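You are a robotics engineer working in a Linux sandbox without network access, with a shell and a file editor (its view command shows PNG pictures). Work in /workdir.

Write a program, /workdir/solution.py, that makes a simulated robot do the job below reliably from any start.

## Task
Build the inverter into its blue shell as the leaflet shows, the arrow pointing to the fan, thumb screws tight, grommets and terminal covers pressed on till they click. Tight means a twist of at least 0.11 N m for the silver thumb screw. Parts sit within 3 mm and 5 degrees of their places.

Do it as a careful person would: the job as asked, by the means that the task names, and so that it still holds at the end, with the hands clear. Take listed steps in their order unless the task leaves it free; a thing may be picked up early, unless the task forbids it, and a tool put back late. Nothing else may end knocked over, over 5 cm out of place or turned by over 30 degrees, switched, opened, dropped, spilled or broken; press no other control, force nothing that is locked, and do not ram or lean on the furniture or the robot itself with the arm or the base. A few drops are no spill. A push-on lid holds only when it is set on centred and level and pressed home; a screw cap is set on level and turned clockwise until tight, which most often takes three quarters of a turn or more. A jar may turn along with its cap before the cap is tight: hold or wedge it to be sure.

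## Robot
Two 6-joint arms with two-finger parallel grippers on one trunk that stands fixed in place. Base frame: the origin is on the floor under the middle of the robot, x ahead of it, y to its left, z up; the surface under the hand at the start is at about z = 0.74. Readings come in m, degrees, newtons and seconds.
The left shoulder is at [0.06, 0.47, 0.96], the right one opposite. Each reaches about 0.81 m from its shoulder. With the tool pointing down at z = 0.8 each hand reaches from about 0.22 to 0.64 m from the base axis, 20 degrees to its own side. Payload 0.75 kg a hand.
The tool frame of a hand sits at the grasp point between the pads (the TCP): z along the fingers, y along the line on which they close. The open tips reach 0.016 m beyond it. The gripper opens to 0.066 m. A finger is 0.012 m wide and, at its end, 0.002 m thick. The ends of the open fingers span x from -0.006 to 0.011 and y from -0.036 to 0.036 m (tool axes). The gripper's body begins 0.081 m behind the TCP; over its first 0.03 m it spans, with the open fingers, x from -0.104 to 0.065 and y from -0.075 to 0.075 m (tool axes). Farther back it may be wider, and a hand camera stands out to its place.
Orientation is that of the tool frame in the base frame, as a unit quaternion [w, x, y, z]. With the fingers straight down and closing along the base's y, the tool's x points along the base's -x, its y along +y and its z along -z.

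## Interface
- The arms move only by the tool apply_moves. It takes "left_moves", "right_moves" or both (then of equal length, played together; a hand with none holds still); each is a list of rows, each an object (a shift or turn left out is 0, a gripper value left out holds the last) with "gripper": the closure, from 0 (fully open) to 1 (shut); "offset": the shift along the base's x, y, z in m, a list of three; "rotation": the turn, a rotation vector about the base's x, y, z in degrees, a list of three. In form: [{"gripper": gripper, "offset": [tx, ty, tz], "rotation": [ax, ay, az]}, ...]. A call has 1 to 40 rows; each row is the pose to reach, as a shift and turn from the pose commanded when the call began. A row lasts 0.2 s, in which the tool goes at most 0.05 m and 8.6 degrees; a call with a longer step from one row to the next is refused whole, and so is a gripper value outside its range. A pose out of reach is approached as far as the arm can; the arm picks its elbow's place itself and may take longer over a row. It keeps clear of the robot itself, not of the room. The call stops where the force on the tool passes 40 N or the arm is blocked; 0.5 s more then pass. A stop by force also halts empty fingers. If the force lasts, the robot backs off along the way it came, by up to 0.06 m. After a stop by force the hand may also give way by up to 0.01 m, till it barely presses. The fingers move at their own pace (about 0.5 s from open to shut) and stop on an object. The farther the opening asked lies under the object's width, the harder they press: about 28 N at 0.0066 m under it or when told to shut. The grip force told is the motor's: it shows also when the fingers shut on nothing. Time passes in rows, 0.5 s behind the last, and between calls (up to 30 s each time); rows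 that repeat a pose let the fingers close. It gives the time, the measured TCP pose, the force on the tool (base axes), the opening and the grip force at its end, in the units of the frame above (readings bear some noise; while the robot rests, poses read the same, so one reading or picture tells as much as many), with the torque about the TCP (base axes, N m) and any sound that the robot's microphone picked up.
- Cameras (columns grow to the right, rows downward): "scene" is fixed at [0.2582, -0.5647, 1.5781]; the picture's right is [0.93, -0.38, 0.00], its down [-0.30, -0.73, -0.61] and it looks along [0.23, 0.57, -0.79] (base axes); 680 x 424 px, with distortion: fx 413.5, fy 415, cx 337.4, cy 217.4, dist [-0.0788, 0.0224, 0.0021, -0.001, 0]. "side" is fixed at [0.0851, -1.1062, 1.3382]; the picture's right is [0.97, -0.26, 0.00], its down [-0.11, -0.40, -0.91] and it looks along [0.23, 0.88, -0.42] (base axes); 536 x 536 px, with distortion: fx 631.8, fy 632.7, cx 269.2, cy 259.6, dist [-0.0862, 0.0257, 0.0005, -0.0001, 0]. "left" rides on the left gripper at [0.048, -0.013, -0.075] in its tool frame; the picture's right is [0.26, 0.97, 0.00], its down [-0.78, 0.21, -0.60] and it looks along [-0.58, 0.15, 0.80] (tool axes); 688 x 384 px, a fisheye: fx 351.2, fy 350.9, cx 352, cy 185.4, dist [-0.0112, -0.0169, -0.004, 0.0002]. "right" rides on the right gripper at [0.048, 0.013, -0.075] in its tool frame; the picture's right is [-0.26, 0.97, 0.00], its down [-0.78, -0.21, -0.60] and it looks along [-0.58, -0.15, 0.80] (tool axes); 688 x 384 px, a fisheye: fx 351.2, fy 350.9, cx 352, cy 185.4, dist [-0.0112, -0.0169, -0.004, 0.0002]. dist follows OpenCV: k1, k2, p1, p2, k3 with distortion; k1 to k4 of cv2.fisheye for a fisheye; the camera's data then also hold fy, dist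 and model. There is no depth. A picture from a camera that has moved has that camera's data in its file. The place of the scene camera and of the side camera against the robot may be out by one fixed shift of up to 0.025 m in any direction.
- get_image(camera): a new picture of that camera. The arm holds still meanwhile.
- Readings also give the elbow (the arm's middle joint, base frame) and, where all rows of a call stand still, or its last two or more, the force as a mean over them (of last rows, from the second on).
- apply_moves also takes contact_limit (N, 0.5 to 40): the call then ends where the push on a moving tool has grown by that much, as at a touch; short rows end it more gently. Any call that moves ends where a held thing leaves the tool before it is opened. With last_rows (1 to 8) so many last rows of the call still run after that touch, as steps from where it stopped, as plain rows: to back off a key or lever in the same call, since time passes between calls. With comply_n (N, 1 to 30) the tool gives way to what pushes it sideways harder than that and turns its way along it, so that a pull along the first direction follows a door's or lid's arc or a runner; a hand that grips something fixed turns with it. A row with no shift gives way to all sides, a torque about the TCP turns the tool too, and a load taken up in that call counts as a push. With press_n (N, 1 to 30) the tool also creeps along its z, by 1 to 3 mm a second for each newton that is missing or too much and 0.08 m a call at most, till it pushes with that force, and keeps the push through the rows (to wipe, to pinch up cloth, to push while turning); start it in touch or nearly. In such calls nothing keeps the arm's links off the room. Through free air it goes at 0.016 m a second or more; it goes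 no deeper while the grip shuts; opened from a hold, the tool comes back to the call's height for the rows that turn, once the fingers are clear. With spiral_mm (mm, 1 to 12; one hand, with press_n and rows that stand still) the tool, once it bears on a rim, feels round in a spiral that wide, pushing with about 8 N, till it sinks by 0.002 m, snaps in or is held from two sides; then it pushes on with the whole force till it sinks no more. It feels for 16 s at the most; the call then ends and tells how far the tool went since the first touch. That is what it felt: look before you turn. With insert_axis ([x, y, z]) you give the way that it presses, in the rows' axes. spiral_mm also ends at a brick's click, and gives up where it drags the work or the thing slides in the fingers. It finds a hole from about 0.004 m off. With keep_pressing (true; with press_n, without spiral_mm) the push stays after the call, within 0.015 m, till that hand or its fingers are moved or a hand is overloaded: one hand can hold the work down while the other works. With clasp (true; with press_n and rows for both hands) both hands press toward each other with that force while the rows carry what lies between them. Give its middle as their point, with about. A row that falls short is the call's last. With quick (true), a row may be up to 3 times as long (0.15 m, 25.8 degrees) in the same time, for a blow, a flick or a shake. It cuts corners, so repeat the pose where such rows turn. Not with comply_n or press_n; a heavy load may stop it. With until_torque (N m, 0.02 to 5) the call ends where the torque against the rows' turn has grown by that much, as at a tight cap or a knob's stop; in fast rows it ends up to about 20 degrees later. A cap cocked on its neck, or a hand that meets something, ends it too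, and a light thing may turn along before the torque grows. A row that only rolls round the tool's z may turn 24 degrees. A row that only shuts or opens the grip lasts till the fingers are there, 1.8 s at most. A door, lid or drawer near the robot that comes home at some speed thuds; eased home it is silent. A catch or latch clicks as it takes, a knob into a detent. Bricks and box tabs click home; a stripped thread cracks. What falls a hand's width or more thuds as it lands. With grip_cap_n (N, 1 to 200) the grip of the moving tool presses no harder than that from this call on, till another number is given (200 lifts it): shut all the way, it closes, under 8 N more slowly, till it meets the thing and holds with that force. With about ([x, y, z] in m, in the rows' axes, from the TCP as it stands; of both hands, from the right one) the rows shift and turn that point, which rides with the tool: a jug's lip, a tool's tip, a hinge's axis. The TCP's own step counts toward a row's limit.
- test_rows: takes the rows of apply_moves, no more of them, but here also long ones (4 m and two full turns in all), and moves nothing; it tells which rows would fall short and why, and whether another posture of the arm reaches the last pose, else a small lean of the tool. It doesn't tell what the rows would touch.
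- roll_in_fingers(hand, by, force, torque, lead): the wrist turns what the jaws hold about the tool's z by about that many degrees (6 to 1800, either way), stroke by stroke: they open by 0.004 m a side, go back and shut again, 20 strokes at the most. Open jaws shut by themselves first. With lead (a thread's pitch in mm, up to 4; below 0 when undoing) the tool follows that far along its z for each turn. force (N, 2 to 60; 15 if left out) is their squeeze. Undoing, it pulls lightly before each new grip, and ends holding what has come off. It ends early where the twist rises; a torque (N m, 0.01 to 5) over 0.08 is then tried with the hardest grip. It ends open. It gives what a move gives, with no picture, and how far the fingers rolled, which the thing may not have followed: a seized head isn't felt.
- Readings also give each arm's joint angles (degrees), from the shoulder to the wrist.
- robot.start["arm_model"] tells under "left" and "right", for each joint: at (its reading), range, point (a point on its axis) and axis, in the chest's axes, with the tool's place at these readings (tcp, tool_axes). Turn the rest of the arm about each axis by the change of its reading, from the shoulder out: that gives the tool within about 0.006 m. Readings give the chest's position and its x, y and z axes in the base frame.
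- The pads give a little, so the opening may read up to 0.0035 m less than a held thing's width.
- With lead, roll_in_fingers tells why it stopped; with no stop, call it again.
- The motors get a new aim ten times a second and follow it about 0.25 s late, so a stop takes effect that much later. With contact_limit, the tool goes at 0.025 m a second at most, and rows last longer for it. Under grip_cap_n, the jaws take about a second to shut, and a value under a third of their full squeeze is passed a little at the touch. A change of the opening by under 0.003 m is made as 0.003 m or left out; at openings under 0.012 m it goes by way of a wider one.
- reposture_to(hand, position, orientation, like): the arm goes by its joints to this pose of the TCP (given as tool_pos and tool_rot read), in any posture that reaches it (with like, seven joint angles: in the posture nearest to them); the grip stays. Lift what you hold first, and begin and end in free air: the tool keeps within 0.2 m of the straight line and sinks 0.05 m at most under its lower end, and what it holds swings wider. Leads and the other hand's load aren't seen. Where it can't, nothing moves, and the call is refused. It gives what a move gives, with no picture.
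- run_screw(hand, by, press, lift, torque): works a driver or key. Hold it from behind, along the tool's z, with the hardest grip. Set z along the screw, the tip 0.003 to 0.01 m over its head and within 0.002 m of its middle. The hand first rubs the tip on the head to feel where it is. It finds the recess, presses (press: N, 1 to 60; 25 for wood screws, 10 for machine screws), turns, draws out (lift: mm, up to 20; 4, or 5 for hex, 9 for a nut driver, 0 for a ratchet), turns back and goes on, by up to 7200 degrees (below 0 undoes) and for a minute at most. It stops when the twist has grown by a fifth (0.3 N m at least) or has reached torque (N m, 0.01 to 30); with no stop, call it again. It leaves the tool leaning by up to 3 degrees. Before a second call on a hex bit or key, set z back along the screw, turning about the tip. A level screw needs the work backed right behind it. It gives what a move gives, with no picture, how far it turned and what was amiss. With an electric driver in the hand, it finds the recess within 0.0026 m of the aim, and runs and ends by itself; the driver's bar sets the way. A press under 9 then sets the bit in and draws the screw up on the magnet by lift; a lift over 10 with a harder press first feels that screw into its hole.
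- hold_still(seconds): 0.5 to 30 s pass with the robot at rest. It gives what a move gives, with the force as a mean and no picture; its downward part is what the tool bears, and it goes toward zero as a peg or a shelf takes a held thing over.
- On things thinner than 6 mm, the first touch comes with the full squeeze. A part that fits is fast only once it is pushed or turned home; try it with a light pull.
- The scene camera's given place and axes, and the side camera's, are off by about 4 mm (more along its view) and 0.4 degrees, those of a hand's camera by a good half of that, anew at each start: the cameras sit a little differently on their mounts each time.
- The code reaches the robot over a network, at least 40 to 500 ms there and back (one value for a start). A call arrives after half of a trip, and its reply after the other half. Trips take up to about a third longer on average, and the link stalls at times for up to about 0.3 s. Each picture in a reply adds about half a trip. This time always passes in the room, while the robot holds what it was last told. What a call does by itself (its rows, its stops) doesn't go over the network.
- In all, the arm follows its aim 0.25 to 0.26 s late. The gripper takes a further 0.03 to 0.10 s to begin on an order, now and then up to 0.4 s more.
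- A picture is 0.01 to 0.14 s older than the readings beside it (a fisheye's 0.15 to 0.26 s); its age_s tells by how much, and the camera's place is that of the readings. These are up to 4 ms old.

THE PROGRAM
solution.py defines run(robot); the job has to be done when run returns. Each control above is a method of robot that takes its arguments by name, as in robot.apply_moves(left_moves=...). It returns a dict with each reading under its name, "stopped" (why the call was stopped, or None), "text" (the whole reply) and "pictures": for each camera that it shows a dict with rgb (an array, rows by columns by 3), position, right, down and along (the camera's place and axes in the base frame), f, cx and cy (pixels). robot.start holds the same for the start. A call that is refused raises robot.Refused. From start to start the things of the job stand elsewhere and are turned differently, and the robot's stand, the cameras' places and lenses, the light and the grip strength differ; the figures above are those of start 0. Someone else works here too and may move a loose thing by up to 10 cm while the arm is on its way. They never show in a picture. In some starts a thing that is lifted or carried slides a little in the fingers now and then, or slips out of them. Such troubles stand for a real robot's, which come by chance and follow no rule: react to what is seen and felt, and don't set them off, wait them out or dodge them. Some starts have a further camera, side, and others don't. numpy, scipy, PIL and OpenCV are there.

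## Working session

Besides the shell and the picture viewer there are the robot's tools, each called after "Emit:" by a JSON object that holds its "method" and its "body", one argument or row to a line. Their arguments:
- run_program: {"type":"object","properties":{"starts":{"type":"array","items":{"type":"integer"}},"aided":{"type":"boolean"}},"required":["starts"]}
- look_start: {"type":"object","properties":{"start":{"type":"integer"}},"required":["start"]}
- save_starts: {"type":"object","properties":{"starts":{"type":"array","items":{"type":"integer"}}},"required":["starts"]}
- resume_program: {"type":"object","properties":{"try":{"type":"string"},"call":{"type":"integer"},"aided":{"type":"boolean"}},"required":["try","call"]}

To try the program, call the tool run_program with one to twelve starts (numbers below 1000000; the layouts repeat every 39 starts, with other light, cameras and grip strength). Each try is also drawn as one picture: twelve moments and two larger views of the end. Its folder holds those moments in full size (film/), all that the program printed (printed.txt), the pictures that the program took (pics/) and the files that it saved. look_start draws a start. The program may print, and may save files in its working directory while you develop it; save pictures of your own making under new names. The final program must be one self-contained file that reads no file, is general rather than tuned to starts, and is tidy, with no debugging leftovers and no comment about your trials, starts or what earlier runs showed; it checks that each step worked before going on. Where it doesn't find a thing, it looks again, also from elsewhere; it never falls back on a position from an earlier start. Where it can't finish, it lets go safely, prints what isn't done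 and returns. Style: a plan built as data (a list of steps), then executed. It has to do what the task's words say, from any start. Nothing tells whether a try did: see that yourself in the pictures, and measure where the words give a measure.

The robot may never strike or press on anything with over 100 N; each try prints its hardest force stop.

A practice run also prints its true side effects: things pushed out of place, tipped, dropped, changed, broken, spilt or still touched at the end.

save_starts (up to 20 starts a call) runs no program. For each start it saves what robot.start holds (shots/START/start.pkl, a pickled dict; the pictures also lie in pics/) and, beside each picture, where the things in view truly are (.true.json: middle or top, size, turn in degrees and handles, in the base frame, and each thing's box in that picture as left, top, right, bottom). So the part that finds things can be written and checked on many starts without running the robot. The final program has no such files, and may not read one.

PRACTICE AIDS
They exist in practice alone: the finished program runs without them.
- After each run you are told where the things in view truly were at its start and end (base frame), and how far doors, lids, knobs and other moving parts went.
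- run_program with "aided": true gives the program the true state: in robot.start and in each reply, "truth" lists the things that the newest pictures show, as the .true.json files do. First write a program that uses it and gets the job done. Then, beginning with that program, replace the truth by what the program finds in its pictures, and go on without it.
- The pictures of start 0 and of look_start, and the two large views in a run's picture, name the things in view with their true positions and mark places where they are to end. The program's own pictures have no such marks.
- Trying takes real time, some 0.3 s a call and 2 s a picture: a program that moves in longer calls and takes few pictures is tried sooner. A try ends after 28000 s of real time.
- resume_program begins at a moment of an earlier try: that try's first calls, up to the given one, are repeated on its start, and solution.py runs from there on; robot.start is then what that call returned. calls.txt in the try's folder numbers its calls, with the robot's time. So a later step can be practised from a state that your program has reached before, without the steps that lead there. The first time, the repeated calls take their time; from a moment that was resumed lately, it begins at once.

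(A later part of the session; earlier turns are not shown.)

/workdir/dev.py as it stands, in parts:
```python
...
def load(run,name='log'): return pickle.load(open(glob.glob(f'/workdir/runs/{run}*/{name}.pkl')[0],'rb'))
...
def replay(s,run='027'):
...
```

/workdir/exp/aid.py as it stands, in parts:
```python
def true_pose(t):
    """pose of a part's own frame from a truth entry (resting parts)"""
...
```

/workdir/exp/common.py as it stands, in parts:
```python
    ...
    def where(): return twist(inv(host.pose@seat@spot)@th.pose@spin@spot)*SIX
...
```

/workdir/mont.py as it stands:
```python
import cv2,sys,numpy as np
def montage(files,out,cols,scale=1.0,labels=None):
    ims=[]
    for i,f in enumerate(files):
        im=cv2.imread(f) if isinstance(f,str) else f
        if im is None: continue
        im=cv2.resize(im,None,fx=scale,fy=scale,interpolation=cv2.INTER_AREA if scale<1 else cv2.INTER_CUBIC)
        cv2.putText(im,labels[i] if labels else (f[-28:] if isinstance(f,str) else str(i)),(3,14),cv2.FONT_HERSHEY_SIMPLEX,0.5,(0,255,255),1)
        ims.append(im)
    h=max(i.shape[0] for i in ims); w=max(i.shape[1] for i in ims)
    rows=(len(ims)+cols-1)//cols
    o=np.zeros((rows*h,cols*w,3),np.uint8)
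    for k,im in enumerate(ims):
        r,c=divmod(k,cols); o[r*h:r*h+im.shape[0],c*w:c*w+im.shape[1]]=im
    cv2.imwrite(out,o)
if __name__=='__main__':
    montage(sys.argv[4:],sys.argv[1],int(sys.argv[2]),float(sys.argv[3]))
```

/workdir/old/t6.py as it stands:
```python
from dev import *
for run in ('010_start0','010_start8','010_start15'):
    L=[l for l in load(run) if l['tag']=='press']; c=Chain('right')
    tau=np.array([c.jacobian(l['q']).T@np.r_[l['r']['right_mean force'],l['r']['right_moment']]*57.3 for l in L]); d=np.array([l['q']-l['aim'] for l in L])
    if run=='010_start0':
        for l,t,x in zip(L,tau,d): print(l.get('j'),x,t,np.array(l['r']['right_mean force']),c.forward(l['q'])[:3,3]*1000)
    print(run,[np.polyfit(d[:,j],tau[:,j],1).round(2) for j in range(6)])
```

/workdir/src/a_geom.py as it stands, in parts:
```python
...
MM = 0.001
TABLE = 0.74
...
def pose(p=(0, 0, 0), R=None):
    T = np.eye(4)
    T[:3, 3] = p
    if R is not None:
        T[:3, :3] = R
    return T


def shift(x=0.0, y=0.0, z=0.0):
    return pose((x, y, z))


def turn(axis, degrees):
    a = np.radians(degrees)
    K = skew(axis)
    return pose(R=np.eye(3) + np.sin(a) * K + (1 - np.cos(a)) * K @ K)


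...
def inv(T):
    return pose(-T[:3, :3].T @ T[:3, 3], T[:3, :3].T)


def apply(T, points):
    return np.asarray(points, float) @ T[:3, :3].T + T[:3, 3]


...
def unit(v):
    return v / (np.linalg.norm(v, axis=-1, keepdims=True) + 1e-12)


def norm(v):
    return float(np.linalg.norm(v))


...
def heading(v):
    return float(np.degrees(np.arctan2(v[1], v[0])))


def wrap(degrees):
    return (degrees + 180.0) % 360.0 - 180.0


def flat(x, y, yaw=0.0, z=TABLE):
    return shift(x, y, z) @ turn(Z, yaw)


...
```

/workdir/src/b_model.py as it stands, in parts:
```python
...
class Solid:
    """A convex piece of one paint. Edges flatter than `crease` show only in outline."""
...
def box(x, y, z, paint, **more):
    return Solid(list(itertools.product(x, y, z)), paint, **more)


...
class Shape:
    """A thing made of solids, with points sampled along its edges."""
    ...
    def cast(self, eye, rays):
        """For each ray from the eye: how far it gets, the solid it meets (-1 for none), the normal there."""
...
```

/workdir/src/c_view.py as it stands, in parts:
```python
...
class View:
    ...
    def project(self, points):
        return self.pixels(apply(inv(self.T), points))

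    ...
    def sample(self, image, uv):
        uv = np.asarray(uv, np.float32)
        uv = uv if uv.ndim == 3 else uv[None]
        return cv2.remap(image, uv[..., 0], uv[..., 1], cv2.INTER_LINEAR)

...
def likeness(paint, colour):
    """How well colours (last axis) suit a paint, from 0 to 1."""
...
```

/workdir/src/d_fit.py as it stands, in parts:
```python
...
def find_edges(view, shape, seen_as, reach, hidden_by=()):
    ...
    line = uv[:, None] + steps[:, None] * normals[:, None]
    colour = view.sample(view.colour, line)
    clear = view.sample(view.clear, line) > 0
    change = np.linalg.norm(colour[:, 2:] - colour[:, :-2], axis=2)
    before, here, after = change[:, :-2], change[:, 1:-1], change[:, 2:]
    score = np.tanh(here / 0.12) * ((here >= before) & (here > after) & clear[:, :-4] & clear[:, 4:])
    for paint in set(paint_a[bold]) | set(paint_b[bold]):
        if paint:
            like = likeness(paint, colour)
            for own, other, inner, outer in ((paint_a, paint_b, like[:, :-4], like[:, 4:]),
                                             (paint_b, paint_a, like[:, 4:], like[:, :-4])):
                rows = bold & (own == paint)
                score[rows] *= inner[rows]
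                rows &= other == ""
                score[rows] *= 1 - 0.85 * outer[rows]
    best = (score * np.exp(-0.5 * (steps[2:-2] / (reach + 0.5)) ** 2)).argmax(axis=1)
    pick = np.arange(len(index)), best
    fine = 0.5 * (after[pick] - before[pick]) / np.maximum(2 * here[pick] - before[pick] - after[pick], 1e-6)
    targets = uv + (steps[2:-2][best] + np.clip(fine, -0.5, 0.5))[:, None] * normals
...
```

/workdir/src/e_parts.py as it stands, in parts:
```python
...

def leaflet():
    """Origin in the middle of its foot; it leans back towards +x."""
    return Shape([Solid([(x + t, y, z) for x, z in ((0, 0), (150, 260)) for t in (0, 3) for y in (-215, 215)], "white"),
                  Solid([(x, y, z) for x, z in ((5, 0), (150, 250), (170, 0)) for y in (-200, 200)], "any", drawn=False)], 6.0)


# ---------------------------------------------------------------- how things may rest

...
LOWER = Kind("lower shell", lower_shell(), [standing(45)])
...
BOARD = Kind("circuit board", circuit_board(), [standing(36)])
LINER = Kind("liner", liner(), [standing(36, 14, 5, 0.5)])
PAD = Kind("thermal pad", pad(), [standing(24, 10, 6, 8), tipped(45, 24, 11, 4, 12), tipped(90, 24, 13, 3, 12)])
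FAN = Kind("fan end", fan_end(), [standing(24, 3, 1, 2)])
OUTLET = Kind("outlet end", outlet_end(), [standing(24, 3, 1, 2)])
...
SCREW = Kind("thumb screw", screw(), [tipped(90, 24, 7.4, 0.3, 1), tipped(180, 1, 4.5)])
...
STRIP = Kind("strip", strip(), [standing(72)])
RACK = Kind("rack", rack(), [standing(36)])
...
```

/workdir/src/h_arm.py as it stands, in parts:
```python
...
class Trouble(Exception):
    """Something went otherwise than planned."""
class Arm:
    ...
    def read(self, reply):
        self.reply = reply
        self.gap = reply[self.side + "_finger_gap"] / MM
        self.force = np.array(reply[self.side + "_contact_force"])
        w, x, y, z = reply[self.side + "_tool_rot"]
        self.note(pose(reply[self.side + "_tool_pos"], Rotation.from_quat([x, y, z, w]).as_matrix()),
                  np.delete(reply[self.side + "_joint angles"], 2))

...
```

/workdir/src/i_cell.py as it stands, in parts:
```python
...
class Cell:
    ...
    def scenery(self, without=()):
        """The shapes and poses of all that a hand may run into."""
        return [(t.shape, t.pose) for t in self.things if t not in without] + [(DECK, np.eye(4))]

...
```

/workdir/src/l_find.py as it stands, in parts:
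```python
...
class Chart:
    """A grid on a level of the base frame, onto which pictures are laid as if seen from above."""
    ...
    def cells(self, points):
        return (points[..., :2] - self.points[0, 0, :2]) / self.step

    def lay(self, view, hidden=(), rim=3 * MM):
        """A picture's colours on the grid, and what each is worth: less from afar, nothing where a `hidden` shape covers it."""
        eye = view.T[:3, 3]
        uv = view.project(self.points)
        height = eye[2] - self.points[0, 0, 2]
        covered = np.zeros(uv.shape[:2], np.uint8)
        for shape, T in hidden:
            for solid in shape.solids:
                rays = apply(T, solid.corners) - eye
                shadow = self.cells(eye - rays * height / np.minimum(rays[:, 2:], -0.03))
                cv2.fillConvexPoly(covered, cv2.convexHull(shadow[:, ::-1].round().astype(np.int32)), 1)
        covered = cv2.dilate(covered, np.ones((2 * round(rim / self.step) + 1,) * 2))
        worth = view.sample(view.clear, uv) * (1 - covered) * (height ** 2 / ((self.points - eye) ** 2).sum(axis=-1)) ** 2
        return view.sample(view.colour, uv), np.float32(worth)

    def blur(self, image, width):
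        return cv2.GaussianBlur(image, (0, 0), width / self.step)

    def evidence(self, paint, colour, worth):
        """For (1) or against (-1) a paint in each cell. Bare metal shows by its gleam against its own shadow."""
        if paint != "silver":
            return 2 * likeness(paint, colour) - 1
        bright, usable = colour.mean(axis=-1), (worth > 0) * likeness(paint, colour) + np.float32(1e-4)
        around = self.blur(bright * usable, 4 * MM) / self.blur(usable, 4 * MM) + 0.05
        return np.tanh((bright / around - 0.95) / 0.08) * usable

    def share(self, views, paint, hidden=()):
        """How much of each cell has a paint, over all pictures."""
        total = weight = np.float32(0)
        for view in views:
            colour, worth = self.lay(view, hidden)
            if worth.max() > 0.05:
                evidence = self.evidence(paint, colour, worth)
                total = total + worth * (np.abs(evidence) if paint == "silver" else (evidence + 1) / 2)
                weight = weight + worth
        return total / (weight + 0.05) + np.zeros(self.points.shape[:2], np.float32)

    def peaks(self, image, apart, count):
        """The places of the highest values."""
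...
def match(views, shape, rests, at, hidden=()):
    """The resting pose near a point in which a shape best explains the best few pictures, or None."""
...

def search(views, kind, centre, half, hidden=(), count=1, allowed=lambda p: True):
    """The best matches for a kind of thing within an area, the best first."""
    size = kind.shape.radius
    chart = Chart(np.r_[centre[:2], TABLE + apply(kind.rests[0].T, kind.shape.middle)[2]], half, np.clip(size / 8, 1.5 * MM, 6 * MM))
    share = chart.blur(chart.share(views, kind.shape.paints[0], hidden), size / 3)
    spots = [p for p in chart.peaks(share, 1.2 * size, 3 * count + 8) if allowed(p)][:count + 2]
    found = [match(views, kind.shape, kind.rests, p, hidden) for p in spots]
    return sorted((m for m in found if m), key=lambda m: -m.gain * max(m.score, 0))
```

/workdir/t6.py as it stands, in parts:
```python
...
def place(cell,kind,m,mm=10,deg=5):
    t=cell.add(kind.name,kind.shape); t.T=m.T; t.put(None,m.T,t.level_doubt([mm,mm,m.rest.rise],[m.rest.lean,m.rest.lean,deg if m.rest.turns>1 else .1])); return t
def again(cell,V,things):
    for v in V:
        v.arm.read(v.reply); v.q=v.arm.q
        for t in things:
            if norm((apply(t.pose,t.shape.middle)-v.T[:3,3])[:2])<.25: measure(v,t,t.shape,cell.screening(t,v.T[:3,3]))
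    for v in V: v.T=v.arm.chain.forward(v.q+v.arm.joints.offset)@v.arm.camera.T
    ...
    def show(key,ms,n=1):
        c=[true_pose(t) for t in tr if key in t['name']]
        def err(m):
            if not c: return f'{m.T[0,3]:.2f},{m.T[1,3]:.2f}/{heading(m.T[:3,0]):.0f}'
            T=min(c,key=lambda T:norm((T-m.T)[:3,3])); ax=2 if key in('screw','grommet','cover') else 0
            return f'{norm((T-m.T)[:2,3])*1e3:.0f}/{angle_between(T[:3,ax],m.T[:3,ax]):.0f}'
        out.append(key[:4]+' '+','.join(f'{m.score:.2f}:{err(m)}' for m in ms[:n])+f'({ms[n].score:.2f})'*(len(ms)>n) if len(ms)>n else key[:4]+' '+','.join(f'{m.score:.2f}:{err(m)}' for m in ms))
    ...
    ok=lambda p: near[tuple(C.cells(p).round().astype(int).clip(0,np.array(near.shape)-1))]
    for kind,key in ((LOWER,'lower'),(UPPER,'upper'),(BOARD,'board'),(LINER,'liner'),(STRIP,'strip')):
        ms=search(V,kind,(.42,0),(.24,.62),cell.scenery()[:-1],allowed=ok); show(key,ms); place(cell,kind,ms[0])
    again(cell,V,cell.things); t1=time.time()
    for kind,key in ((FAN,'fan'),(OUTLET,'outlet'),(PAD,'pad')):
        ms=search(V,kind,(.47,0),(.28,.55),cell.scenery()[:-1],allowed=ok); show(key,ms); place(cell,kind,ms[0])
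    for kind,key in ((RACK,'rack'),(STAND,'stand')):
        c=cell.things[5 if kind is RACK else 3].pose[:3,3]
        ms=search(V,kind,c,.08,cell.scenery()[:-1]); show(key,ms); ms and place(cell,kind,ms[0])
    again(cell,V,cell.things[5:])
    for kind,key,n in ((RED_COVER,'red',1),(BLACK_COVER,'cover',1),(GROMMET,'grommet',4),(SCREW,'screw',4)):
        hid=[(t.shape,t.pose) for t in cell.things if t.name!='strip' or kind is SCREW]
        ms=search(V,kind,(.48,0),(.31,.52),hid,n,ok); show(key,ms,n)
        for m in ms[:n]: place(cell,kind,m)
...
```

```bash
cd /workdir && cat >> src/l_find.py <<'EOF'


def largest_patch(mask):
    count, labels, stats, _ = cv2.connectedComponentsWithStats(np.uint8(mask))
    return labels == 1 + stats[1:, cv2.CC_STAT_AREA].argmax() if count > 1 else None


def find_bounds(views):
    """Where the bench ends, as a flat shape of what lies round it, and where the leaflet stands; each with its pose."""
    chart = Chart((0.52, 0, TABLE), (0.38, 0.75), 4 * MM)
    top = largest_patch(cv2.morphologyEx(np.uint8(chart.share(views, "bench") > 0.5), cv2.MORPH_OPEN, np.ones((4, 4))))
    if top is None:
        raise Trouble("the bench is not to be seen")
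    x, y = (np.where(top, chart.points[..., k], np.nan) / MM for k in (0, 1))
    near = np.percentile(np.nanmin(x[:, top.any(axis=0)], axis=0), 25)
    rows = y[top.any(axis=1)][5:80]
    right, left = np.percentile(np.nanmin(rows, axis=1), 30), np.percentile(np.nanmax(rows, axis=1), 70)
    bounds = [(Shape([box(*sides, (-1, 0), "any") for sides in (
        ((0, near), (-900, 900)), ((0, 1000), (-900, right)), ((0, 1000), (left, 900)))], 20.0), shift(z=TABLE))]
    paper = (chart.share(views, "paper", bounds) > 0.4) & (chart.points[..., 0] > near * MM + 0.3)
    paper = largest_patch(cv2.morphologyEx(np.uint8(paper), cv2.MORPH_CLOSE, np.ones((5, 5))))
    if paper is not None and paper.sum() > 100:
        corners = cv2.approxPolyDP(cv2.convexHull(chart.points[paper][:, :2]), 0.012, True)[:, 0]
        sides = [(a, b) for a, b in zip(corners, np.roll(corners, -1, axis=0)) if abs(wrap(heading(b - a) + 90)) < 30]
        for a, b in sorted(sides, key=lambda side: -norm(side[1] - side[0]))[:1]:
            bounds.append((leaflet(), flat(*(a + b) / 2, heading(b - a) + 90)))
    return bounds
EOF
python - <<'EOF'
s=open('/workdir/src/l_find.py').read()
s=s.replace(", count=1, allowed=lambda p: True):",", count=1):").replace("    spots = [p for p in chart.peaks(share, 1.2 * size, 3 * count + 8) if allowed(p)][:count + 2]\n    found = [match(views, kind.shape, kind.rests, p, hidden) for p in spots]","    found = [match(views, kind.shape, kind.rests, p, hidden) for p in chart.peaks(share, 1.2 * size, count + 1 + 4 * (size < 0.03))]")
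open('/workdir/src/l_find.py','w').write(s)
s=open('/workdir/t6.py').read()
a=s.index("    C=Chart"); b=s.index("    for kind,key in ((LOWER")
s=s[:a]+"    B=find_bounds(V); sc=lambda: cell.scenery()[:-1]+B\n"+s[b:]
s=s.replace("cell.scenery()[:-1],allowed=ok","sc()").replace("c,.08,cell.scenery()[:-1]","c,.08,sc()").replace("or kind is SCREW]","or kind is SCREW]+B").replace("hid,n,ok)","hid,n)")
s=s.replace("t1=time.time()","t1=time.time(); B=find_bounds(V); out.append(str([B[0][0].solids[0].corners[:,0].max().round(3),B[0][0].solids[1].corners[:,1].max().round(3),B[0][0].solids[2].corners[:,1].min().round(3)]+[(T[:2,3].round(2),round(heading(T[:3,0]))) for _,T in B[1:]]).replace('np.float64','').replace('array',''))")
open('/workdir/t6.py','w').write(s)
EOF
(python t6.py 0 1 4 > v/o1.txt 2>&1 & python t6.py 7 17 37 > v/o2.txt 2>&1; wait; cat v/o1.txt v/o2.txt)
```

```text
Traceback (most recent call last):
  File "/workdir/t6.py", line 21, in <module>
    B=find_bounds(V); sc=lambda: cell.scenery()[:-1]+B
  File "/workdir/src/l_find.py", line 125, in find_bounds
    corners = cv2.approxPolyDP(cv2.convexHull(chart.points[paper][:, :2]), 0.012, True)[:, 0]
                               ~~~~~~~~~~~~~~^^^^^^^^^^^^^^^^^^^^^^^^^^^^
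cv2.error: OpenCV(4.12.0) /io/opencv/modules/imgproc/src/convhull.cpp:143: error: (-215:Assertion failed) total >= 0 && (depth == CV_32F || depth == CV_32S) in function 'convexHull'

Traceback (most recent call last):
  File "/workdir/t6.py", line 21, in <module>
    B=find_bounds(V); sc=lambda: cell.scenery()[:-1]+B
  File "/workdir/src/l_find.py", line 125, in find_bounds
    corners = cv2.approxPolyDP(cv2.convexHull(chart.points[paper][:, :2]), 0.012, True)[:, 0]
                               ~~~~~~~~~~~~~~^^^^^^^^^^^^^^^^^^^^^^^^^^^^
cv2.error: OpenCV(4.12.0) /io/opencv/modules/imgproc/src/convhull.cpp:143: error: (-215:Assertion failed) total >= 0 && (depth == CV_32F || depth == CV_32S) in function 'convexHull'
```

```bash
cd /workdir && sed -i 's|chart.points\[paper\]\[:, :2\])|chart.points[paper][:, :2].copy())|' src/l_find.py && (python t6.py 0 1 4 > v/o1.txt 2>&1 & python t6.py 7 17 37 > v/o2.txt 2>&1; wait; cat v/o1.txt v/o2.txt)
```

```text
0 lowe 0.59:5/3(0.26) uppe 0.70:10/174(0.22) boar -0.17:12/5(-0.48) line 0.84:14/180(0.12) stri 0.33:0.50,0.22/-115(0.07) [(0.236), (-0.488), (0.528), (([0.66, 0.04]), 9)] fan 0.73:7/0(-0.02) outl 0.49:6/0(-0.37) pad 0.83:7/180(-0.54) rack 0.72:0.52,-0.23/0(-0.29) stan 0.44:0.50,0.29/90(0.26) red 0.38:0.47,-0.11/0(-0.20) cove 0.67:6/0(0.50) grom 0.69:3/0,0.58:43/80,0.50:55/80,0.23:4/0(0.22) scre 0.43:418/30,0.40:416/165,0.34:5/0,0.35:422/30(0.33) 14s 7s
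1 lowe 0.69:16/2(0.45) uppe 0.77:18/0(0.45) boar 0.09:186/77(-0.21) line 0.67:14/180(0.27) stri 0.08:0.43,0.29/-135(-0.01) [(0.188), (-0.436), (0.584), (([0.64, 0.08]), -3)] fan 0.63:6/0(-0.20) outl 0.50:3/0(0.12) pad 0.33:2/27(-0.60) rack 0.67:0.47,-0.19/0(-0.21) stan 0.50:0.46,0.35/-90(-0.02) red 0.55:0.63,-0.22/0(0.23) cove 0.64:5/0(0.62) grom 0.69:7/0,0.70:351/180,0.66:320/80,0.67:324/80(0.54) scre 0.54:164/168,0.51:164/48,0.46:106/57,0.43:148/168(0.40) 12s 8s
Traceback (most recent call last):
  File "/workdir/t6.py", line 23, in <module>
    ms=search(V,kind,(.42,0),(.24,.62),sc()); show(key,ms); place(cell,kind,ms[0])
                                                                            ~~^^^
IndexError: list index out of range
7 lowe 0.65:1/3(0.35) uppe 0.82:3/179(0.20) boar -0.06:13/2(-0.55) line 0.85:5/180(0.34) stri 0.63:0.45,0.30/125(0.43) [(0.184), (-0.532), (0.484), (([0.63, 0.05]), -13)] fan 0.71:7/0(0.32) outl 0.34:27/180(-0.42) pad 0.84:7/179(-0.65) rack 0.76:0.47,-0.29/0(-0.04) stan 0.62:0.45,0.25/90(0.17) red 0.52:0.32,-0.16/0(-0.01) cove 0.75:5/0(0.34) grom 0.70:5/0,0.73:5/0,0.73:4/0,0.49:195/80(0.44) scre 0.24:6/1,0.20:22/178,0.18:28/173,0.16:82/22(0.17) 14s 8s
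17 lowe 0.65:2/1(0.52) uppe 0.81:14/177(0.40) boar 0.04:8/2(-0.00) line 0.85:13/180(0.35) stri 0.23:0.61,-0.17/80(0.22) [(0.336), (-0.492), (0.528), (([0.78, 0.1 ]), 8)] fan 0.54:10/0(0.35) outl 0.51:9/0(-0.39) pad 0.74:5/175(0.27) rack 0.58:0.62,-0.24/0(-0.21) stan 0.68:0.61,0.29/-90(0.48) red 0.53:0.49,-0.15/0 cove 0.62:11/0(0.50) grom 0.72:4/80,0.70:4/80,0.60:6/0,0.61:9/0(0.62) scre 0.36:7/3,0.18:357/108,0.20:6/1,0.16:6/4(0.16) 12s 8s
37 lowe 0.60:1/2(0.44) uppe 0.85:4/178(0.45) boar -0.05:5/1(-0.04) line 0.88:4/180(0.47) stri 0.16:0.64,0.40/-10(0.10) [(0.292), (-0.34), (0.676), (([0.72, 0.26]), -7)] fan 0.68:2/0(0.10) outl 0.49:4/0(-0.43) pad 0.51:6/178(-0.50) rack 0.79:0.57,-0.09/0(0.06) stan 0.53:0.56,0.44/90(0.13) red 0.46:0.41,0.01/0(-0.01) cove 0.75:3/0(0.39) grom 0.72:6/0,0.74:6/0,0.53:5/0,0.54:422/80(0.52) scre 0.22:4/8,0.22:4/5,0.17:26/168,0.20:31/90(0.12) 11s 7s
```

```bash
cd /workdir && python - <<'EOF'
s=open('/workdir/t6.py').read()
s=s.replace("(BOARD,'board'),(LINER,'liner'),(STRIP,'strip')):","(LINER,'liner')):").replace("((FAN,'fan'),(OUTLET,'outlet'),(PAD,'pad'))","((BOARD,'board'),(FAN,'fan'),(OUTLET,'outlet'),(PAD,'pad'))")
s=s.replace("c=cell.things[5 if kind is RACK else 3]","c=cell.things[4 if kind is RACK else 2]").replace("    again(cell,V,cell.things[5:])","    ms=search(V,STRIP,(.42,0),(.24,.62),sc()); show('strip',ms); place(cell,STRIP,ms[0])\n    again(cell,V,cell.things[3:])")
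s+='''    C=Chart((.49,0,TABLE+.008),(.32,.62),.0016); hid=[(t.shape,t.pose) for t in cell.things[:10]]+B
    im=np.dstack([C.share(V,'green',B),np.clip(2*C.share(V,'silver',hid),0,1),C.share(V,'black',hid)]); cv2.imwrite(f'v/m{s}.png',np.uint8(im*255)[::-1,::-1])
'''
open('/workdir/t6.py','w').write(s)
EOF
(python t6.py 0 1 4 > v/o1.txt 2>&1 & python t6.py 7 17 37 > v/o2.txt 2>&1; wait; cat v/o1.txt v/o2.txt | cut -c1-420); python mont.py v/a.png 2 1 v/m{0,1,4,7,17,37}.png
```

```text
0 lowe 0.59:5/3(0.26) uppe 0.70:10/174(0.22) line 0.84:14/180(0.12) [(0.236), (-0.488), (0.532), (([0.67, 0.09]), 7)] boar 0.07:1/5(-0.44) fan 0.68:5/0(-0.06) outl 0.48:3/0(-0.37) pad 0.90:5/180(0.19) rack 0.71:0.52,-0.24/0(-0.39) stan 0.76:0.51,0.29/-90(0.61) stri 0.83:0.31,0.02/90(0.48) red 0.50:0.47,-0.11/0 cove 0.66:3/0(0.38) grom 0.69:5/0,0.57:4/0,0.69:3/0,0.55:44/80(0.51) scre 0.65:420/165,0.59:403/165,0.59:371
1 lowe 0.69:16/2(0.45) uppe 0.77:18/0(0.45) line 0.67:14/180(0.27) [(0.188), (-0.436), (0.584), (([0.64, 0.08]), -3)] boar 0.12:5/3(-0.41) fan 0.62:6/0(-0.07) outl 0.50:3/0(-0.59) pad 0.72:6/3(-0.60) rack 0.67:0.47,-0.19/0(-0.21) stan 0.70:0.46,0.35/-90(0.07) stri 0.85:0.26,0.07/90(0.45) red 0.56:0.63,-0.22/0(0.22) cove 0.64:5/0(0.39) grom 0.73:4/0,0.71:6/0,0.69:7/0,0.65:5/0(0.48) scre 0.28:6/3,0.22:6/1,0.20:5/1,0.18
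Traceback (most recent call last):
  File "/workdir/t6.py", line 23, in <module>
    ms=search(V,kind,(.42,0),(.24,.62),sc()); show(key,ms); place(cell,kind,ms[0])
                                                                            ~~^^^
IndexError: list index out of range
7 lowe 0.65:1/3(0.35) uppe 0.82:3/179(0.20) line 0.84:12/180(0.60) [(0.184), (-0.532), (0.484), (([0.63, 0.05]), -13)] boar 0.00:6/2(-0.53) fan 0.70:7/0(0.33) outl 0.34:27/180(-0.42) pad 0.82:7/179(0.33) rack 0.76:0.47,-0.29/0(-0.04) stan 0.78:0.45,0.25/90(0.43) stri 0.71:0.26,-0.03/90(0.22) red 0.52:0.32,-0.16/0(0.02) cove 0.75:4/0(0.37) grom 0.70:5/0,0.72:5/0,0.73:4/0,0.50:196/80(0.45) scre 0.25:6/1,0.22:253/37,0.2
17 lowe 0.65:2/1(0.52) uppe 0.81:14/177(0.40) line 0.85:13/180(0.35) [(0.332), (-0.492), (0.528), (([0.78, 0.1 ]), 8)] boar 0.07:3/2(-0.01) fan 0.62:9/0(0.08) outl 0.49:7/0(0.07) pad 0.73:5/175(0.28) rack 0.78:0.61,-0.24/0(0.31) stan 0.68:0.61,0.29/-90 stri 0.78:0.40,0.02/-90(0.18) red 0.53:0.49,-0.15/0 cove 0.61:11/0(0.54) grom 0.73:5/80,0.70:5/80,0.61:6/0,0.60:10/0(0.65) scre 0.36:7/3,0.26:6/1,0.18:356/108,0.19:188
37 lowe 0.60:1/2(0.44) uppe 0.85:4/178(0.45) line 0.88:4/180(0.47) [(0.292), (-0.34), (0.676), (([0.72, 0.26]), -7)] boar 0.18:4/1 fan 0.68:2/0(0.10) outl 0.49:4/0(-0.43) pad 0.72:7/178(-0.49) rack 0.79:0.57,-0.09/0(0.06) stan 0.67:0.56,0.44/90(0.32) stri 0.62:0.36,0.17/-90(0.24) red 0.46:0.41,0.01/0(-0.04) cove 0.74:3/0(0.39) grom 0.72:6/0,0.74:6/0,0.53:5/0,0.51:48/80(0.55) scre 0.55:343/85,0.22:3/5,0.22:5/7,0.18:26[ WARN:0@0.020] global loadsave.cpp:275 findDecoder imread_('v/m4.png'): can't open/read file: check file path/integrity
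```

View /workdir/v/a.png

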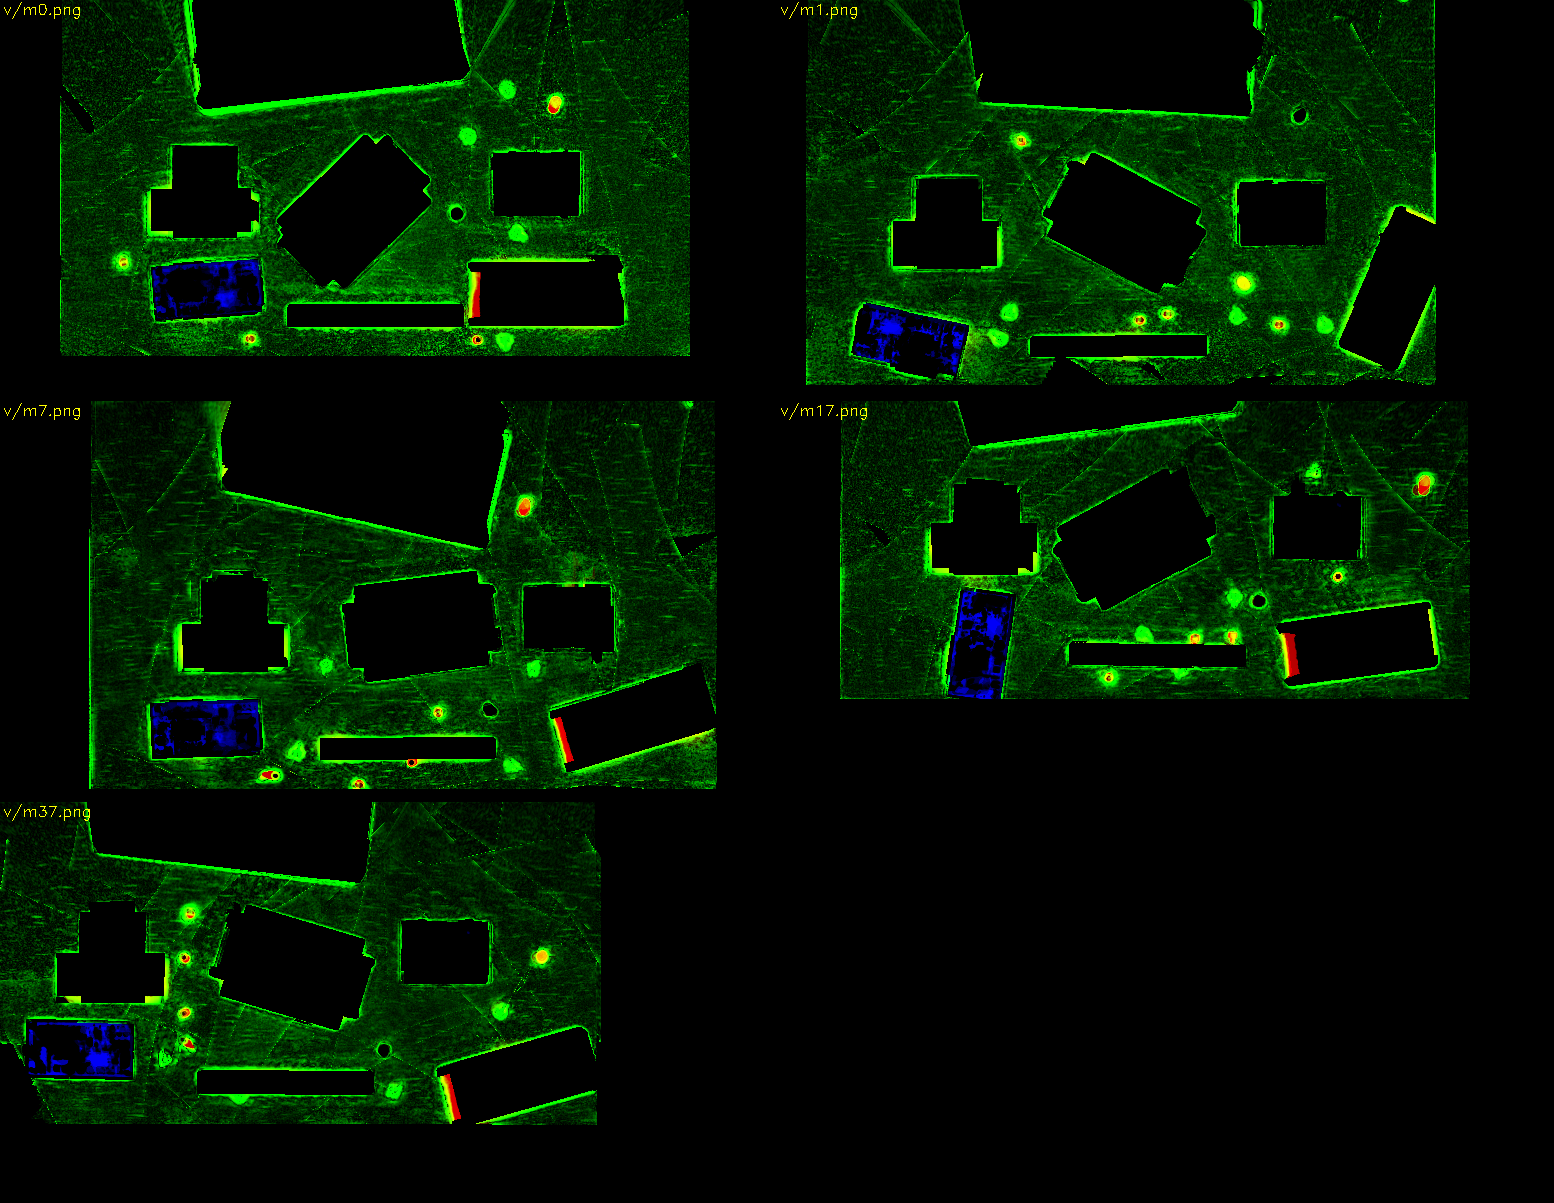

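```bash
cd /workdir && python - <<'EOF'
s=open('/workdir/src/l_find.py').read()
s=s.replace("""                rays = apply(T, solid.corners) - eye
""","""                corners = apply(T, solid.corners)
                rays = np.vstack([corners, corners * (1, 1, 0) + TABLE * Z]) - eye
""")
s=s.replace("nothing where a `hidden` shape covers it.","nothing where a `hidden` shape covers or shades it.")
s=s.replace("            return 2 * likeness(paint, colour) - 1\n","            like = likeness(paint, colour)\n            return like - (1 - like) * (0.25 + 0.75 * likeness(\"bench\", colour))\n")
s=s.replace("""                evidence = self.evidence(paint, colour, worth)
                total = total + worth * (np.abs(evidence) if paint == "silver" else (evidence + 1) / 2)
""","""                total = total + worth * (np.abs(self.evidence(paint, colour, worth)) if paint == "silver" else likeness(paint, colour))
""")
s=s.replace("""    share = chart.blur(chart.share(views, kind.shape.paints[0], hidden), size / 3)
""","""    share = chart.blur(chart.share(views, kind.shape.paints[0], hidden), size / 8)
    share = chart.blur(cv2.morphologyEx(share, cv2.MORPH_OPEN, np.ones((1 + round(7 * MM / chart.step),) * 2)), size / 3)
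""")
s=s.replace("bounds.append((leaflet(), flat(*(a + b) / 2, heading(b - a) + 90)))","bounds.append((leaflet(), flat(*(a + b) / 2, heading(b - a) + 90)))")
open('/workdir/src/l_find.py','w').write(s)
s=open('/workdir/src/e_parts.py').read()
a=s.index('def leaflet():'); b=s.index('# ---------------------------------------------------------------- how things')
s=s[:a]+'''def leaflet():
    """The room that the leaflet takes up. Origin in the middle of its foot; it leans back towards +x."""
    return Shape([Solid([(x, y, z) for x, z in ((-10, 0), (140, 270), (200, 0)) for y in (-232, 232)], "any")], 8.0)


'''+s[b:]
open('/workdir/src/e_parts.py','w').write(s)
s=open('/workdir/t6.py').read()
s=s.replace("out.append(str([B","0 and out.append(str([B").replace("key[:4]","key[:2]")
open('/workdir/t6.py','w').write(s)
EOF
python - <<'EOF'
from dev import *
cell,V,tr=replay(4); B=find_bounds(V); print([s.corners.min(0) for s in B[0][0].solids],[s.corners.max(0) for s in B[0][0].solids],B[1:])
C=Chart((0.52, 0, TABLE), (0.38, 0.75), 4 * MM); im=np.dstack([C.share(V,'bench'),C.share(V,'paper'),C.share(V,'blue')]); cv2.imwrite('v/a.png',cv2.resize(np.uint8(im*255)[::-1,::-1],None,fx=2,fy=2))
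print([np.median(np.vstack(a.greys),0)*3**.5 for a in cell.arms])
EOF
```

```text
[array([ 0. , -0.9, -0. ]), array([ 0. , -0.9, -0. ]), array([ 0.  ,  0.62, -0.  ])] [array([0.29, 0.9 , 0.  ]), array([ 1.  , -0.31,  0.  ]), array([1. , 0.9, 0. ])] [(<dev.Shape object at 0x7fb4400dc050>, array([[ 0.99, -0.14,  0.  ,  0.73],
       [ 0.14,  0.99,  0.  ,  0.13],
       [ 0.  ,  0.  ,  1.  ,  0.74],
       [ 0.  ,  0.  ,  0.  ,  1.  ]]))]
[array([0.96, 1.02, 1.03]), array([0.98, 1.02, 1.  ])]
```

View /workdir/v/a.png

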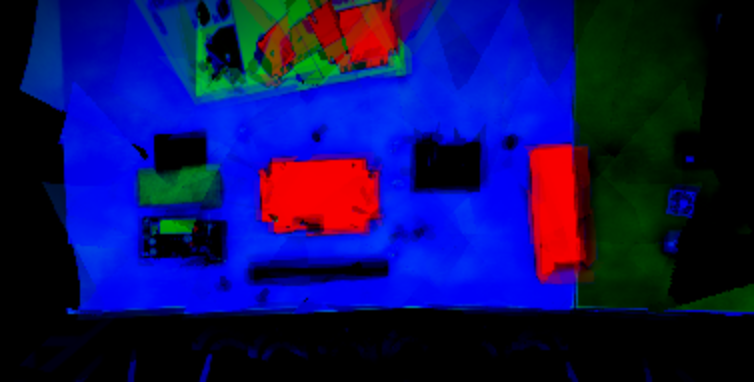

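```bash
cd /workdir && sed -i 's|np.percentile(np.nanmin(rows, axis=1), 30), np.percentile(np.nanmax(rows, axis=1), 70)|np.percentile(np.nanmin(rows, axis=1), 8), np.percentile(np.nanmax(rows, axis=1), 85)|; s|\[5:80\]|[3:90]|' src/l_find.py && (python t6.py 0 1 4 10 14 16 > v/o1.txt 2>&1 & python t6.py 7 17 19 29 30 37 > v/o2.txt 2>&1; wait; cat v/o1.txt v/o2.txt | sed 's/0\././g; s/ ra .* re / re /')
```

```text
0 lo .66:5/3(.35) up .71:6/174(.12) li .84:13/180(.09) bo .24:6/5(-.20) fa .77:5/0(.22) ou .61:3/0(-.37) pa .91:5/180(.41) re .67:.47,-.11/0 co .67:4/0(.23) gr .75:5/0,.64:4/0,.75:3/0,.53:3/0(.41) sc .33:3/0,.27:20/161,.27:4/4,.22:20/131(.21) 10s 14s
1 lo .72:12/6(.49) up .79:17/0(.43) li .71:18/180(.22) bo .32:5/3(-.09) fa .69:6/0(.26) ou .66:4/0(-.08) pa .78:6/3(.34) re .65:.63,-.22/0(.34) co .66:5/0(.12) gr .78:4/0,.75:6/0,.73:7/0,.70:5/0(.22) sc .28:6/3,.23:6/1,.19:5/1,.15:29/175(.15) 9s 14s
4 lo .78:8/2(.49) up .71:9/179(.40) li .87:5/180(.27) bo .32:4/1(-.12) fa .66:1/0(.25) ou .60:2/0(-.50) pa .86:3/180(.56) re .67:.62,-.26/0(.65) co .83:2/0(.15) gr .77:2/0,.71:2/0,.73:3/0,.69:2/0(.35) sc .15:2/7,.15:23/178,.16:17/44,.16:25/176(.06) 9s 12s
10 lo .72:7/2(.46) up .82:4/1 li .86:6/180(.21) bo .36:2/1(-.21) fa .70:6/0(.36) ou .66:7/0(.17) pa .82:3/0(.46) re .68:.39,-.17/0(.31) co .67:4/0(.09) gr .76:3/0,.73:4/0,.69:3/0,.72:4/0(.27) sc .25:3/7,.24:2/5,.19:5/121,.10:120/170(.07) 7s 12s
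14 lo .62:6/179(.50) up .79:16/1(.49) li .07:10/180(-.09) bo .15:2/7(-.28) fa .80:6/0(.18) ou .47:9/0(-.41) pa .71:6/179(-.43) re .65:.27,-.25/0(.36) co .68:9/0(.32) gr .71:6/0,.64:4/0,.68:6/0,.71:3/0(.46) sc .34:4/4,.29:4/6,.25:447/131,.20:9/4(.22) 8s 11s
16 lo .74:6/2(.51) up .87:5/0(.66) li .86:12/180(.41) bo .19:8/2(-.24) fa .78:4/0(.31) ou .52:3/0(-.47) pa .53:7/0(-.29) re .64:.48,-.40/0 co .71:4/0(.39) gr .75:7/0,.76:5/0,.72:7/0,.69:4/0(.35) sc .38:4/2,.33:6/2,.24:6/5,.24:4/2(.19) 8s 11s
7 lo .71:1/3(.41) up .86:3/3(.29) li .85:12/180(.28) bo .26:5/2(-.41) fa .80:6/0(.27) ou .49:6/0(.05) pa .85:7/179(.42) re .65:.32,-.16/0(.25) co .74:5/0(.43) gr .76:5/0,.77:5/0,.77:4/0,.38:74/0(.49) sc .25:6/1,.20:21/178,.17:26/158,.15:22/157(.09) 10s 13s
17 lo .67:2/1(.55) up .82:14/177(.24) li .89:9/180(.27) bo .32:5/2(.02) fa .71:10/0(.34) ou .61:10/0(-.37) pa .73:4/5(.42) re .65:.49,-.15/0 co .61:11/0(.40) gr .77:5/80,.77:5/80,.68:6/0,.66:10/0(.44) sc .36:6/3,.26:6/1,.16:6/4,.16:477/138(.19) 9s 14s
19 lo .72:18/1(.76) up .87:7/0(.61) li .80:13/180(.03) bo .24:1/3 fa .78:6/0(.36) ou .72:6/0(-.48) pa .85:3/4(-.19) re .60:.53,.02/0 co .80:5/0(.40) gr .76:5/0,.65:4/0,.70:4/0,.65:4/0(.46) sc .32:4/1,.31:5/5,.24:5/3,.28:3/6(.24) 9s 12s
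29 lo .75:8/5(.36) up .77:13/1(.24) li .91:1/180(.38) bo .23:4/4(-.38) fa .63:7/0(.30) ou .64:9/0(-.37) pa .31:9/180(-.34) re .70:.60,-.29/0(.64) co .78:9/0(.11) gr .73:4/0,.70:6/0,.67:4/0,.67:7/0(.13) sc .37:6/2,.21:7/1,.21:10/1,.23:262/134(.20) 8s 11s
30 lo .72:3/5(.33) up .83:7/2(.19) li .19:6/180(-.10) bo .29:4/4(.05) fa .76:3/0(.33) ou .60:3/0(-.29) pa .86:3/180(.33) re .73:.61,-.42/0(.17) co .81:1/0(.09) gr .77:1/0,.63:1/0,.70:3/0,.59:1/0(.31) sc .39:2/0,.30:1/10,.20:1/3,.25:1/135(.17) 8s 11s
37 lo .68:1/2(.45) up .85:6/178(.46) li .89:2/180(.45) bo .34:4/1 fa .74:5/0(.34) ou .67:4/0(-.45) pa .56:5/178(-.30) re .63:.41,.01/0(-.05) co .77:4/0(.17) gr .77:6/0,.61:5/0,.77:6/0,.36:4/0(.14) sc .22:4/5,.22:5/7,.18:27/153,.18:27/153(.19) 8s 11s
```

```bash
cd /workdir && python - <<'EOF'
s=open('/workdir/t6.py').read()
a=s.index("    C=Chart((.49")
s=s[:a]+'''    pickle.dump(dict(T=[v.T for v in V],things=[(t.name,t.pose) for t in cell.things],B=B),open(f'v/cal{s}.pkl','wb'))
'''
s=s.replace("B=B)","B=[(([o.corners*1e3 for o in sh.solids]),T) for sh,T in B])")
open('/workdir/t6.py','w').write(s)
open('/workdir/dev.py','a').write('''
def calibrated(s):
    cell,V,tr=replay(s); c=pickle.load(open(f'/workdir/v/cal{s}.pkl','rb')); K={k.name:k for k in globals().values() if isinstance(k,Kind)}
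    for v,T in zip(V,c['T']): v.T=T
    return V,tr,[(n,K[n].shape,T) for n,T in c['things']],[(Shape([Solid(o,'any') for o in sh]),T) for sh,T in c['B']]
''')
EOF
(python t6.py 0 1 4 10 14 16 > v/o1.txt 2>&1 & python t6.py 7 17 19 29 30 37 > v/o2.txt 2>&1; wait)
cat > t7.py <<'EOF'
from dev import *
exec(open('exp/aid.py').read().split('KINDS=')[0])
S=[0,1,4,7,10,14,16,17,19,29,30,37]; D=[]
sh=SCREW.shape; step=.0008; m=12
for s in S:
    V,tr,th,B=calibrated(s); hid=[(a,T) for n,a,T in th if n!='thumb screw']+B
    cs=[true_pose(t) for t in tr if 'screw' in t['name']]
    C=Chart((.49,0,TABLE+.007),(.32,.55),.0019); share=C.blur(C.share(V,'silver',hid),.002); share=C.blur(cv2.morphologyEx(share,cv2.MORPH_OPEN,np.ones((5,5))),.005)
    pk=C.peaks(share,.02,8); out=[]
    for at in pk:
        T0=min(cs,key=lambda T:norm(T[:3,3]-at)); ok=norm(T0[:3,3]-at)<.02
        out.append(f"{share[tuple(C.cells(at).round().astype(int))]:.2f}{'*' if ok else ' '}")
        ch=Chart(at,.022+m*step,step); laid=sorted([(v,*ch.lay(v,hid,0.001)) for v in V if norm(v.T[:3,3]-at)<.45],key=lambda o:-o[2][m:-m,m:-m].sum())[:3]; pts=ch.points[m:-m,m:-m]; st=[]
        for v,c,w in laid:
            eye=v.T[:3,3]; l=[]
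            for k in range(24):
                T=shift(at[0],at[1],TABLE)@turn(Z,15*k)@SCREW.rests[0].T
                l.append(sh.cast(apply(inv(T),eye),unit(pts.reshape(-1,3)-eye)@T[:3,:3])[1].reshape(pts.shape[:2]).astype(np.int8))
            st.append((c,w,l))
        D.append(dict(s=s,ok=ok,yaw=(heading(T0[:3,2])+90)%360,st=st))
    print(s,' '.join(out))
pickle.dump(D,open('v/scr.pkl','wb'))
EOF
python t7.py
```

```text
0 0.71* 0.69* 0.68* 0.61* 0.29* 0.25  0.25  0.24 
1 0.72* 0.67* 0.64* 0.63* 0.31  0.26* 0.26  0.25 
4 0.64* 0.61* 0.59* 0.57* 0.34  0.30  0.29  0.28 
7 0.69* 0.65* 0.57* 0.57* 0.33  0.31  0.29  0.25 
10 0.65* 0.64* 0.63* 0.56* 0.43  0.38  0.35  0.35 
14 0.68* 0.64* 0.64* 0.60* 0.33  0.29  0.27  0.27 
16 0.70* 0.70* 0.60* 0.56* 0.32  0.25  0.25  0.23 
17 0.70* 0.63* 0.55* 0.51* 0.30  0.27  0.27  0.23 
19 0.72* 0.71* 0.67* 0.57* 0.30  0.27  0.25  0.25*
29 0.67* 0.58* 0.55* 0.53* 0.33  0.32  0.31  0.31 
30 0.74* 0.61* 0.61* 0.50* 0.31  0.26  0.25  0.25 
37 0.66* 0.54* 0.49* 0.48* 0.24  0.21  0.20  0.20 
```

```bash
cd /workdir && cat > t8.py <<'EOF'
from dev import *
D=[d for d in pickle.load(open('v/scr.pkl','rb')) if d['ok']]; step=.0008
bl=lambda im,s: cv2.GaussianBlur(np.float32(im),(0,0),s*MM/step)
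def test(sig,k,ring,a,tex,shaft,nv=3,m=0):
    errs=[];marg=[]
    for d in D:
        G=0
        for c,w,l in d['st'][:nv]:
            b=c.mean(-1); u=np.float32(w>0)*likeness('silver',c)+1e-4; hp=b/(bl(b*u,sig)/bl(u,sig)+.05)-.95
            fine=np.abs(b/(bl(b*u,1.2)/bl(u,1.2)+.05)-.95)
            e=np.float32(w*u*(np.tanh(hp/k)+tex*(np.tanh(bl(fine,.8)/.04)-.4)))
            g=[]
            for so in l:
                S=np.float32(so>=0)*np.where(so>0,shaft,1); S=np.float32(S-a*bl(S,ring)); o=cv2.matchTemplate(e,S,cv2.TM_CCORR)
                g.append((o+3*cv2.dilate(o,np.ones((5,5))))/4)
            G=G+np.array(g)
        G=G[:,5:-5,5:-5].max((1,2)); y=G.argmax()*15; errs.append(abs(wrap(y-d['yaw']))); near=np.abs(wrap(np.arange(24)*15-d['yaw']))<30; marg.append(G[near].max()/G[~near].max())
    errs=np.array(errs); return (errs>20).sum(),np.round(np.percentile(marg,[5,10,25,50]),2)
print(len(D))
for p in [(4,.08,2,0,0,1),(4,.08,2,1,0,1),(4,.08,2,1,0,2),(4,.08,2,.7,1,1),(4,.08,2,.7,1,2),(4,.08,3,.7,2,2),(2.5,.08,2,.7,1,2),(4,.2,2,.7,.5,2),(4,.08,1.3,.9,1,2),(4,.08,2,0,1,2),(2.5,.05,2,0,1,2),(2.5,.05,2,0,0,2)]: print(p,*test(*p))
EOF
python t8.py
```

```text
51
(4, 0.08, 2, 0, 0, 1) 9 [0.62 0.7  1.07 1.37]
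(4, 0.08, 2, 1, 0, 1) 3 [0.97 1.17 1.38 1.57]
(4, 0.08, 2, 1, 0, 2) 5 [0.93 1.12 1.55 1.75]
(4, 0.08, 2, 0.7, 1, 1) 3 [1.02 1.15 1.26 1.4 ]
(4, 0.08, 2, 0.7, 1, 2) 5 [0.93 1.18 1.38 1.53]
(4, 0.08, 3, 0.7, 2, 2) 4 [0.97 1.12 1.31 1.4 ]
(2.5, 0.08, 2, 0.7, 1, 2) 4 [0.93 1.12 1.44 1.57]
(4, 0.2, 2, 0.7, 0.5, 2) 5 [0.82 1.06 1.36 1.53]
(4, 0.08, 1.3, 0.9, 1, 2) 4 [0.98 1.28 1.52 1.72]
(4, 0.08, 2, 0, 1, 2) 6 [0.83 1.11 1.25 1.39]
(2.5, 0.05, 2, 0, 1, 2) 5 [0.78 1.12 1.28 1.44]
(2.5, 0.05, 2, 0, 0, 2) 8 [-2.25 -0.09  1.19  1.87]
```

```bash
cd /workdir && cat > t9.py <<'EOF'
from dev import *
ims=[];lab=[]
for s,key,z in ((14,'liner',0),(30,'liner',0),(14,'lower shell',0),(29,'thermal pad',0)):
    V,tr,th,B=calibrated(s); T=[T for n,a,T in th if n==key][0]; p=T[:3,3]
    C=Chart(p,.13,.0008); L=sorted([(v,*C.lay(v)) for v in V],key=lambda o:-o[2][80:-80,80:-80].sum())[:4]
    for v,c,w in L:
        ims.append(v.sample(v.rgb,v.project(C.points))[::-1,::-1,::-1].copy()); h=cv2.cvtColor(c,cv2.COLOR_RGB2HSV)[150:175,150:175].reshape(-1,3); lab.append(f'{s} {np.median(h,0)}')
montage(ims,'v/a.png',4,1,lab)
EOF
python t9.py
```

```text
(no output)
```

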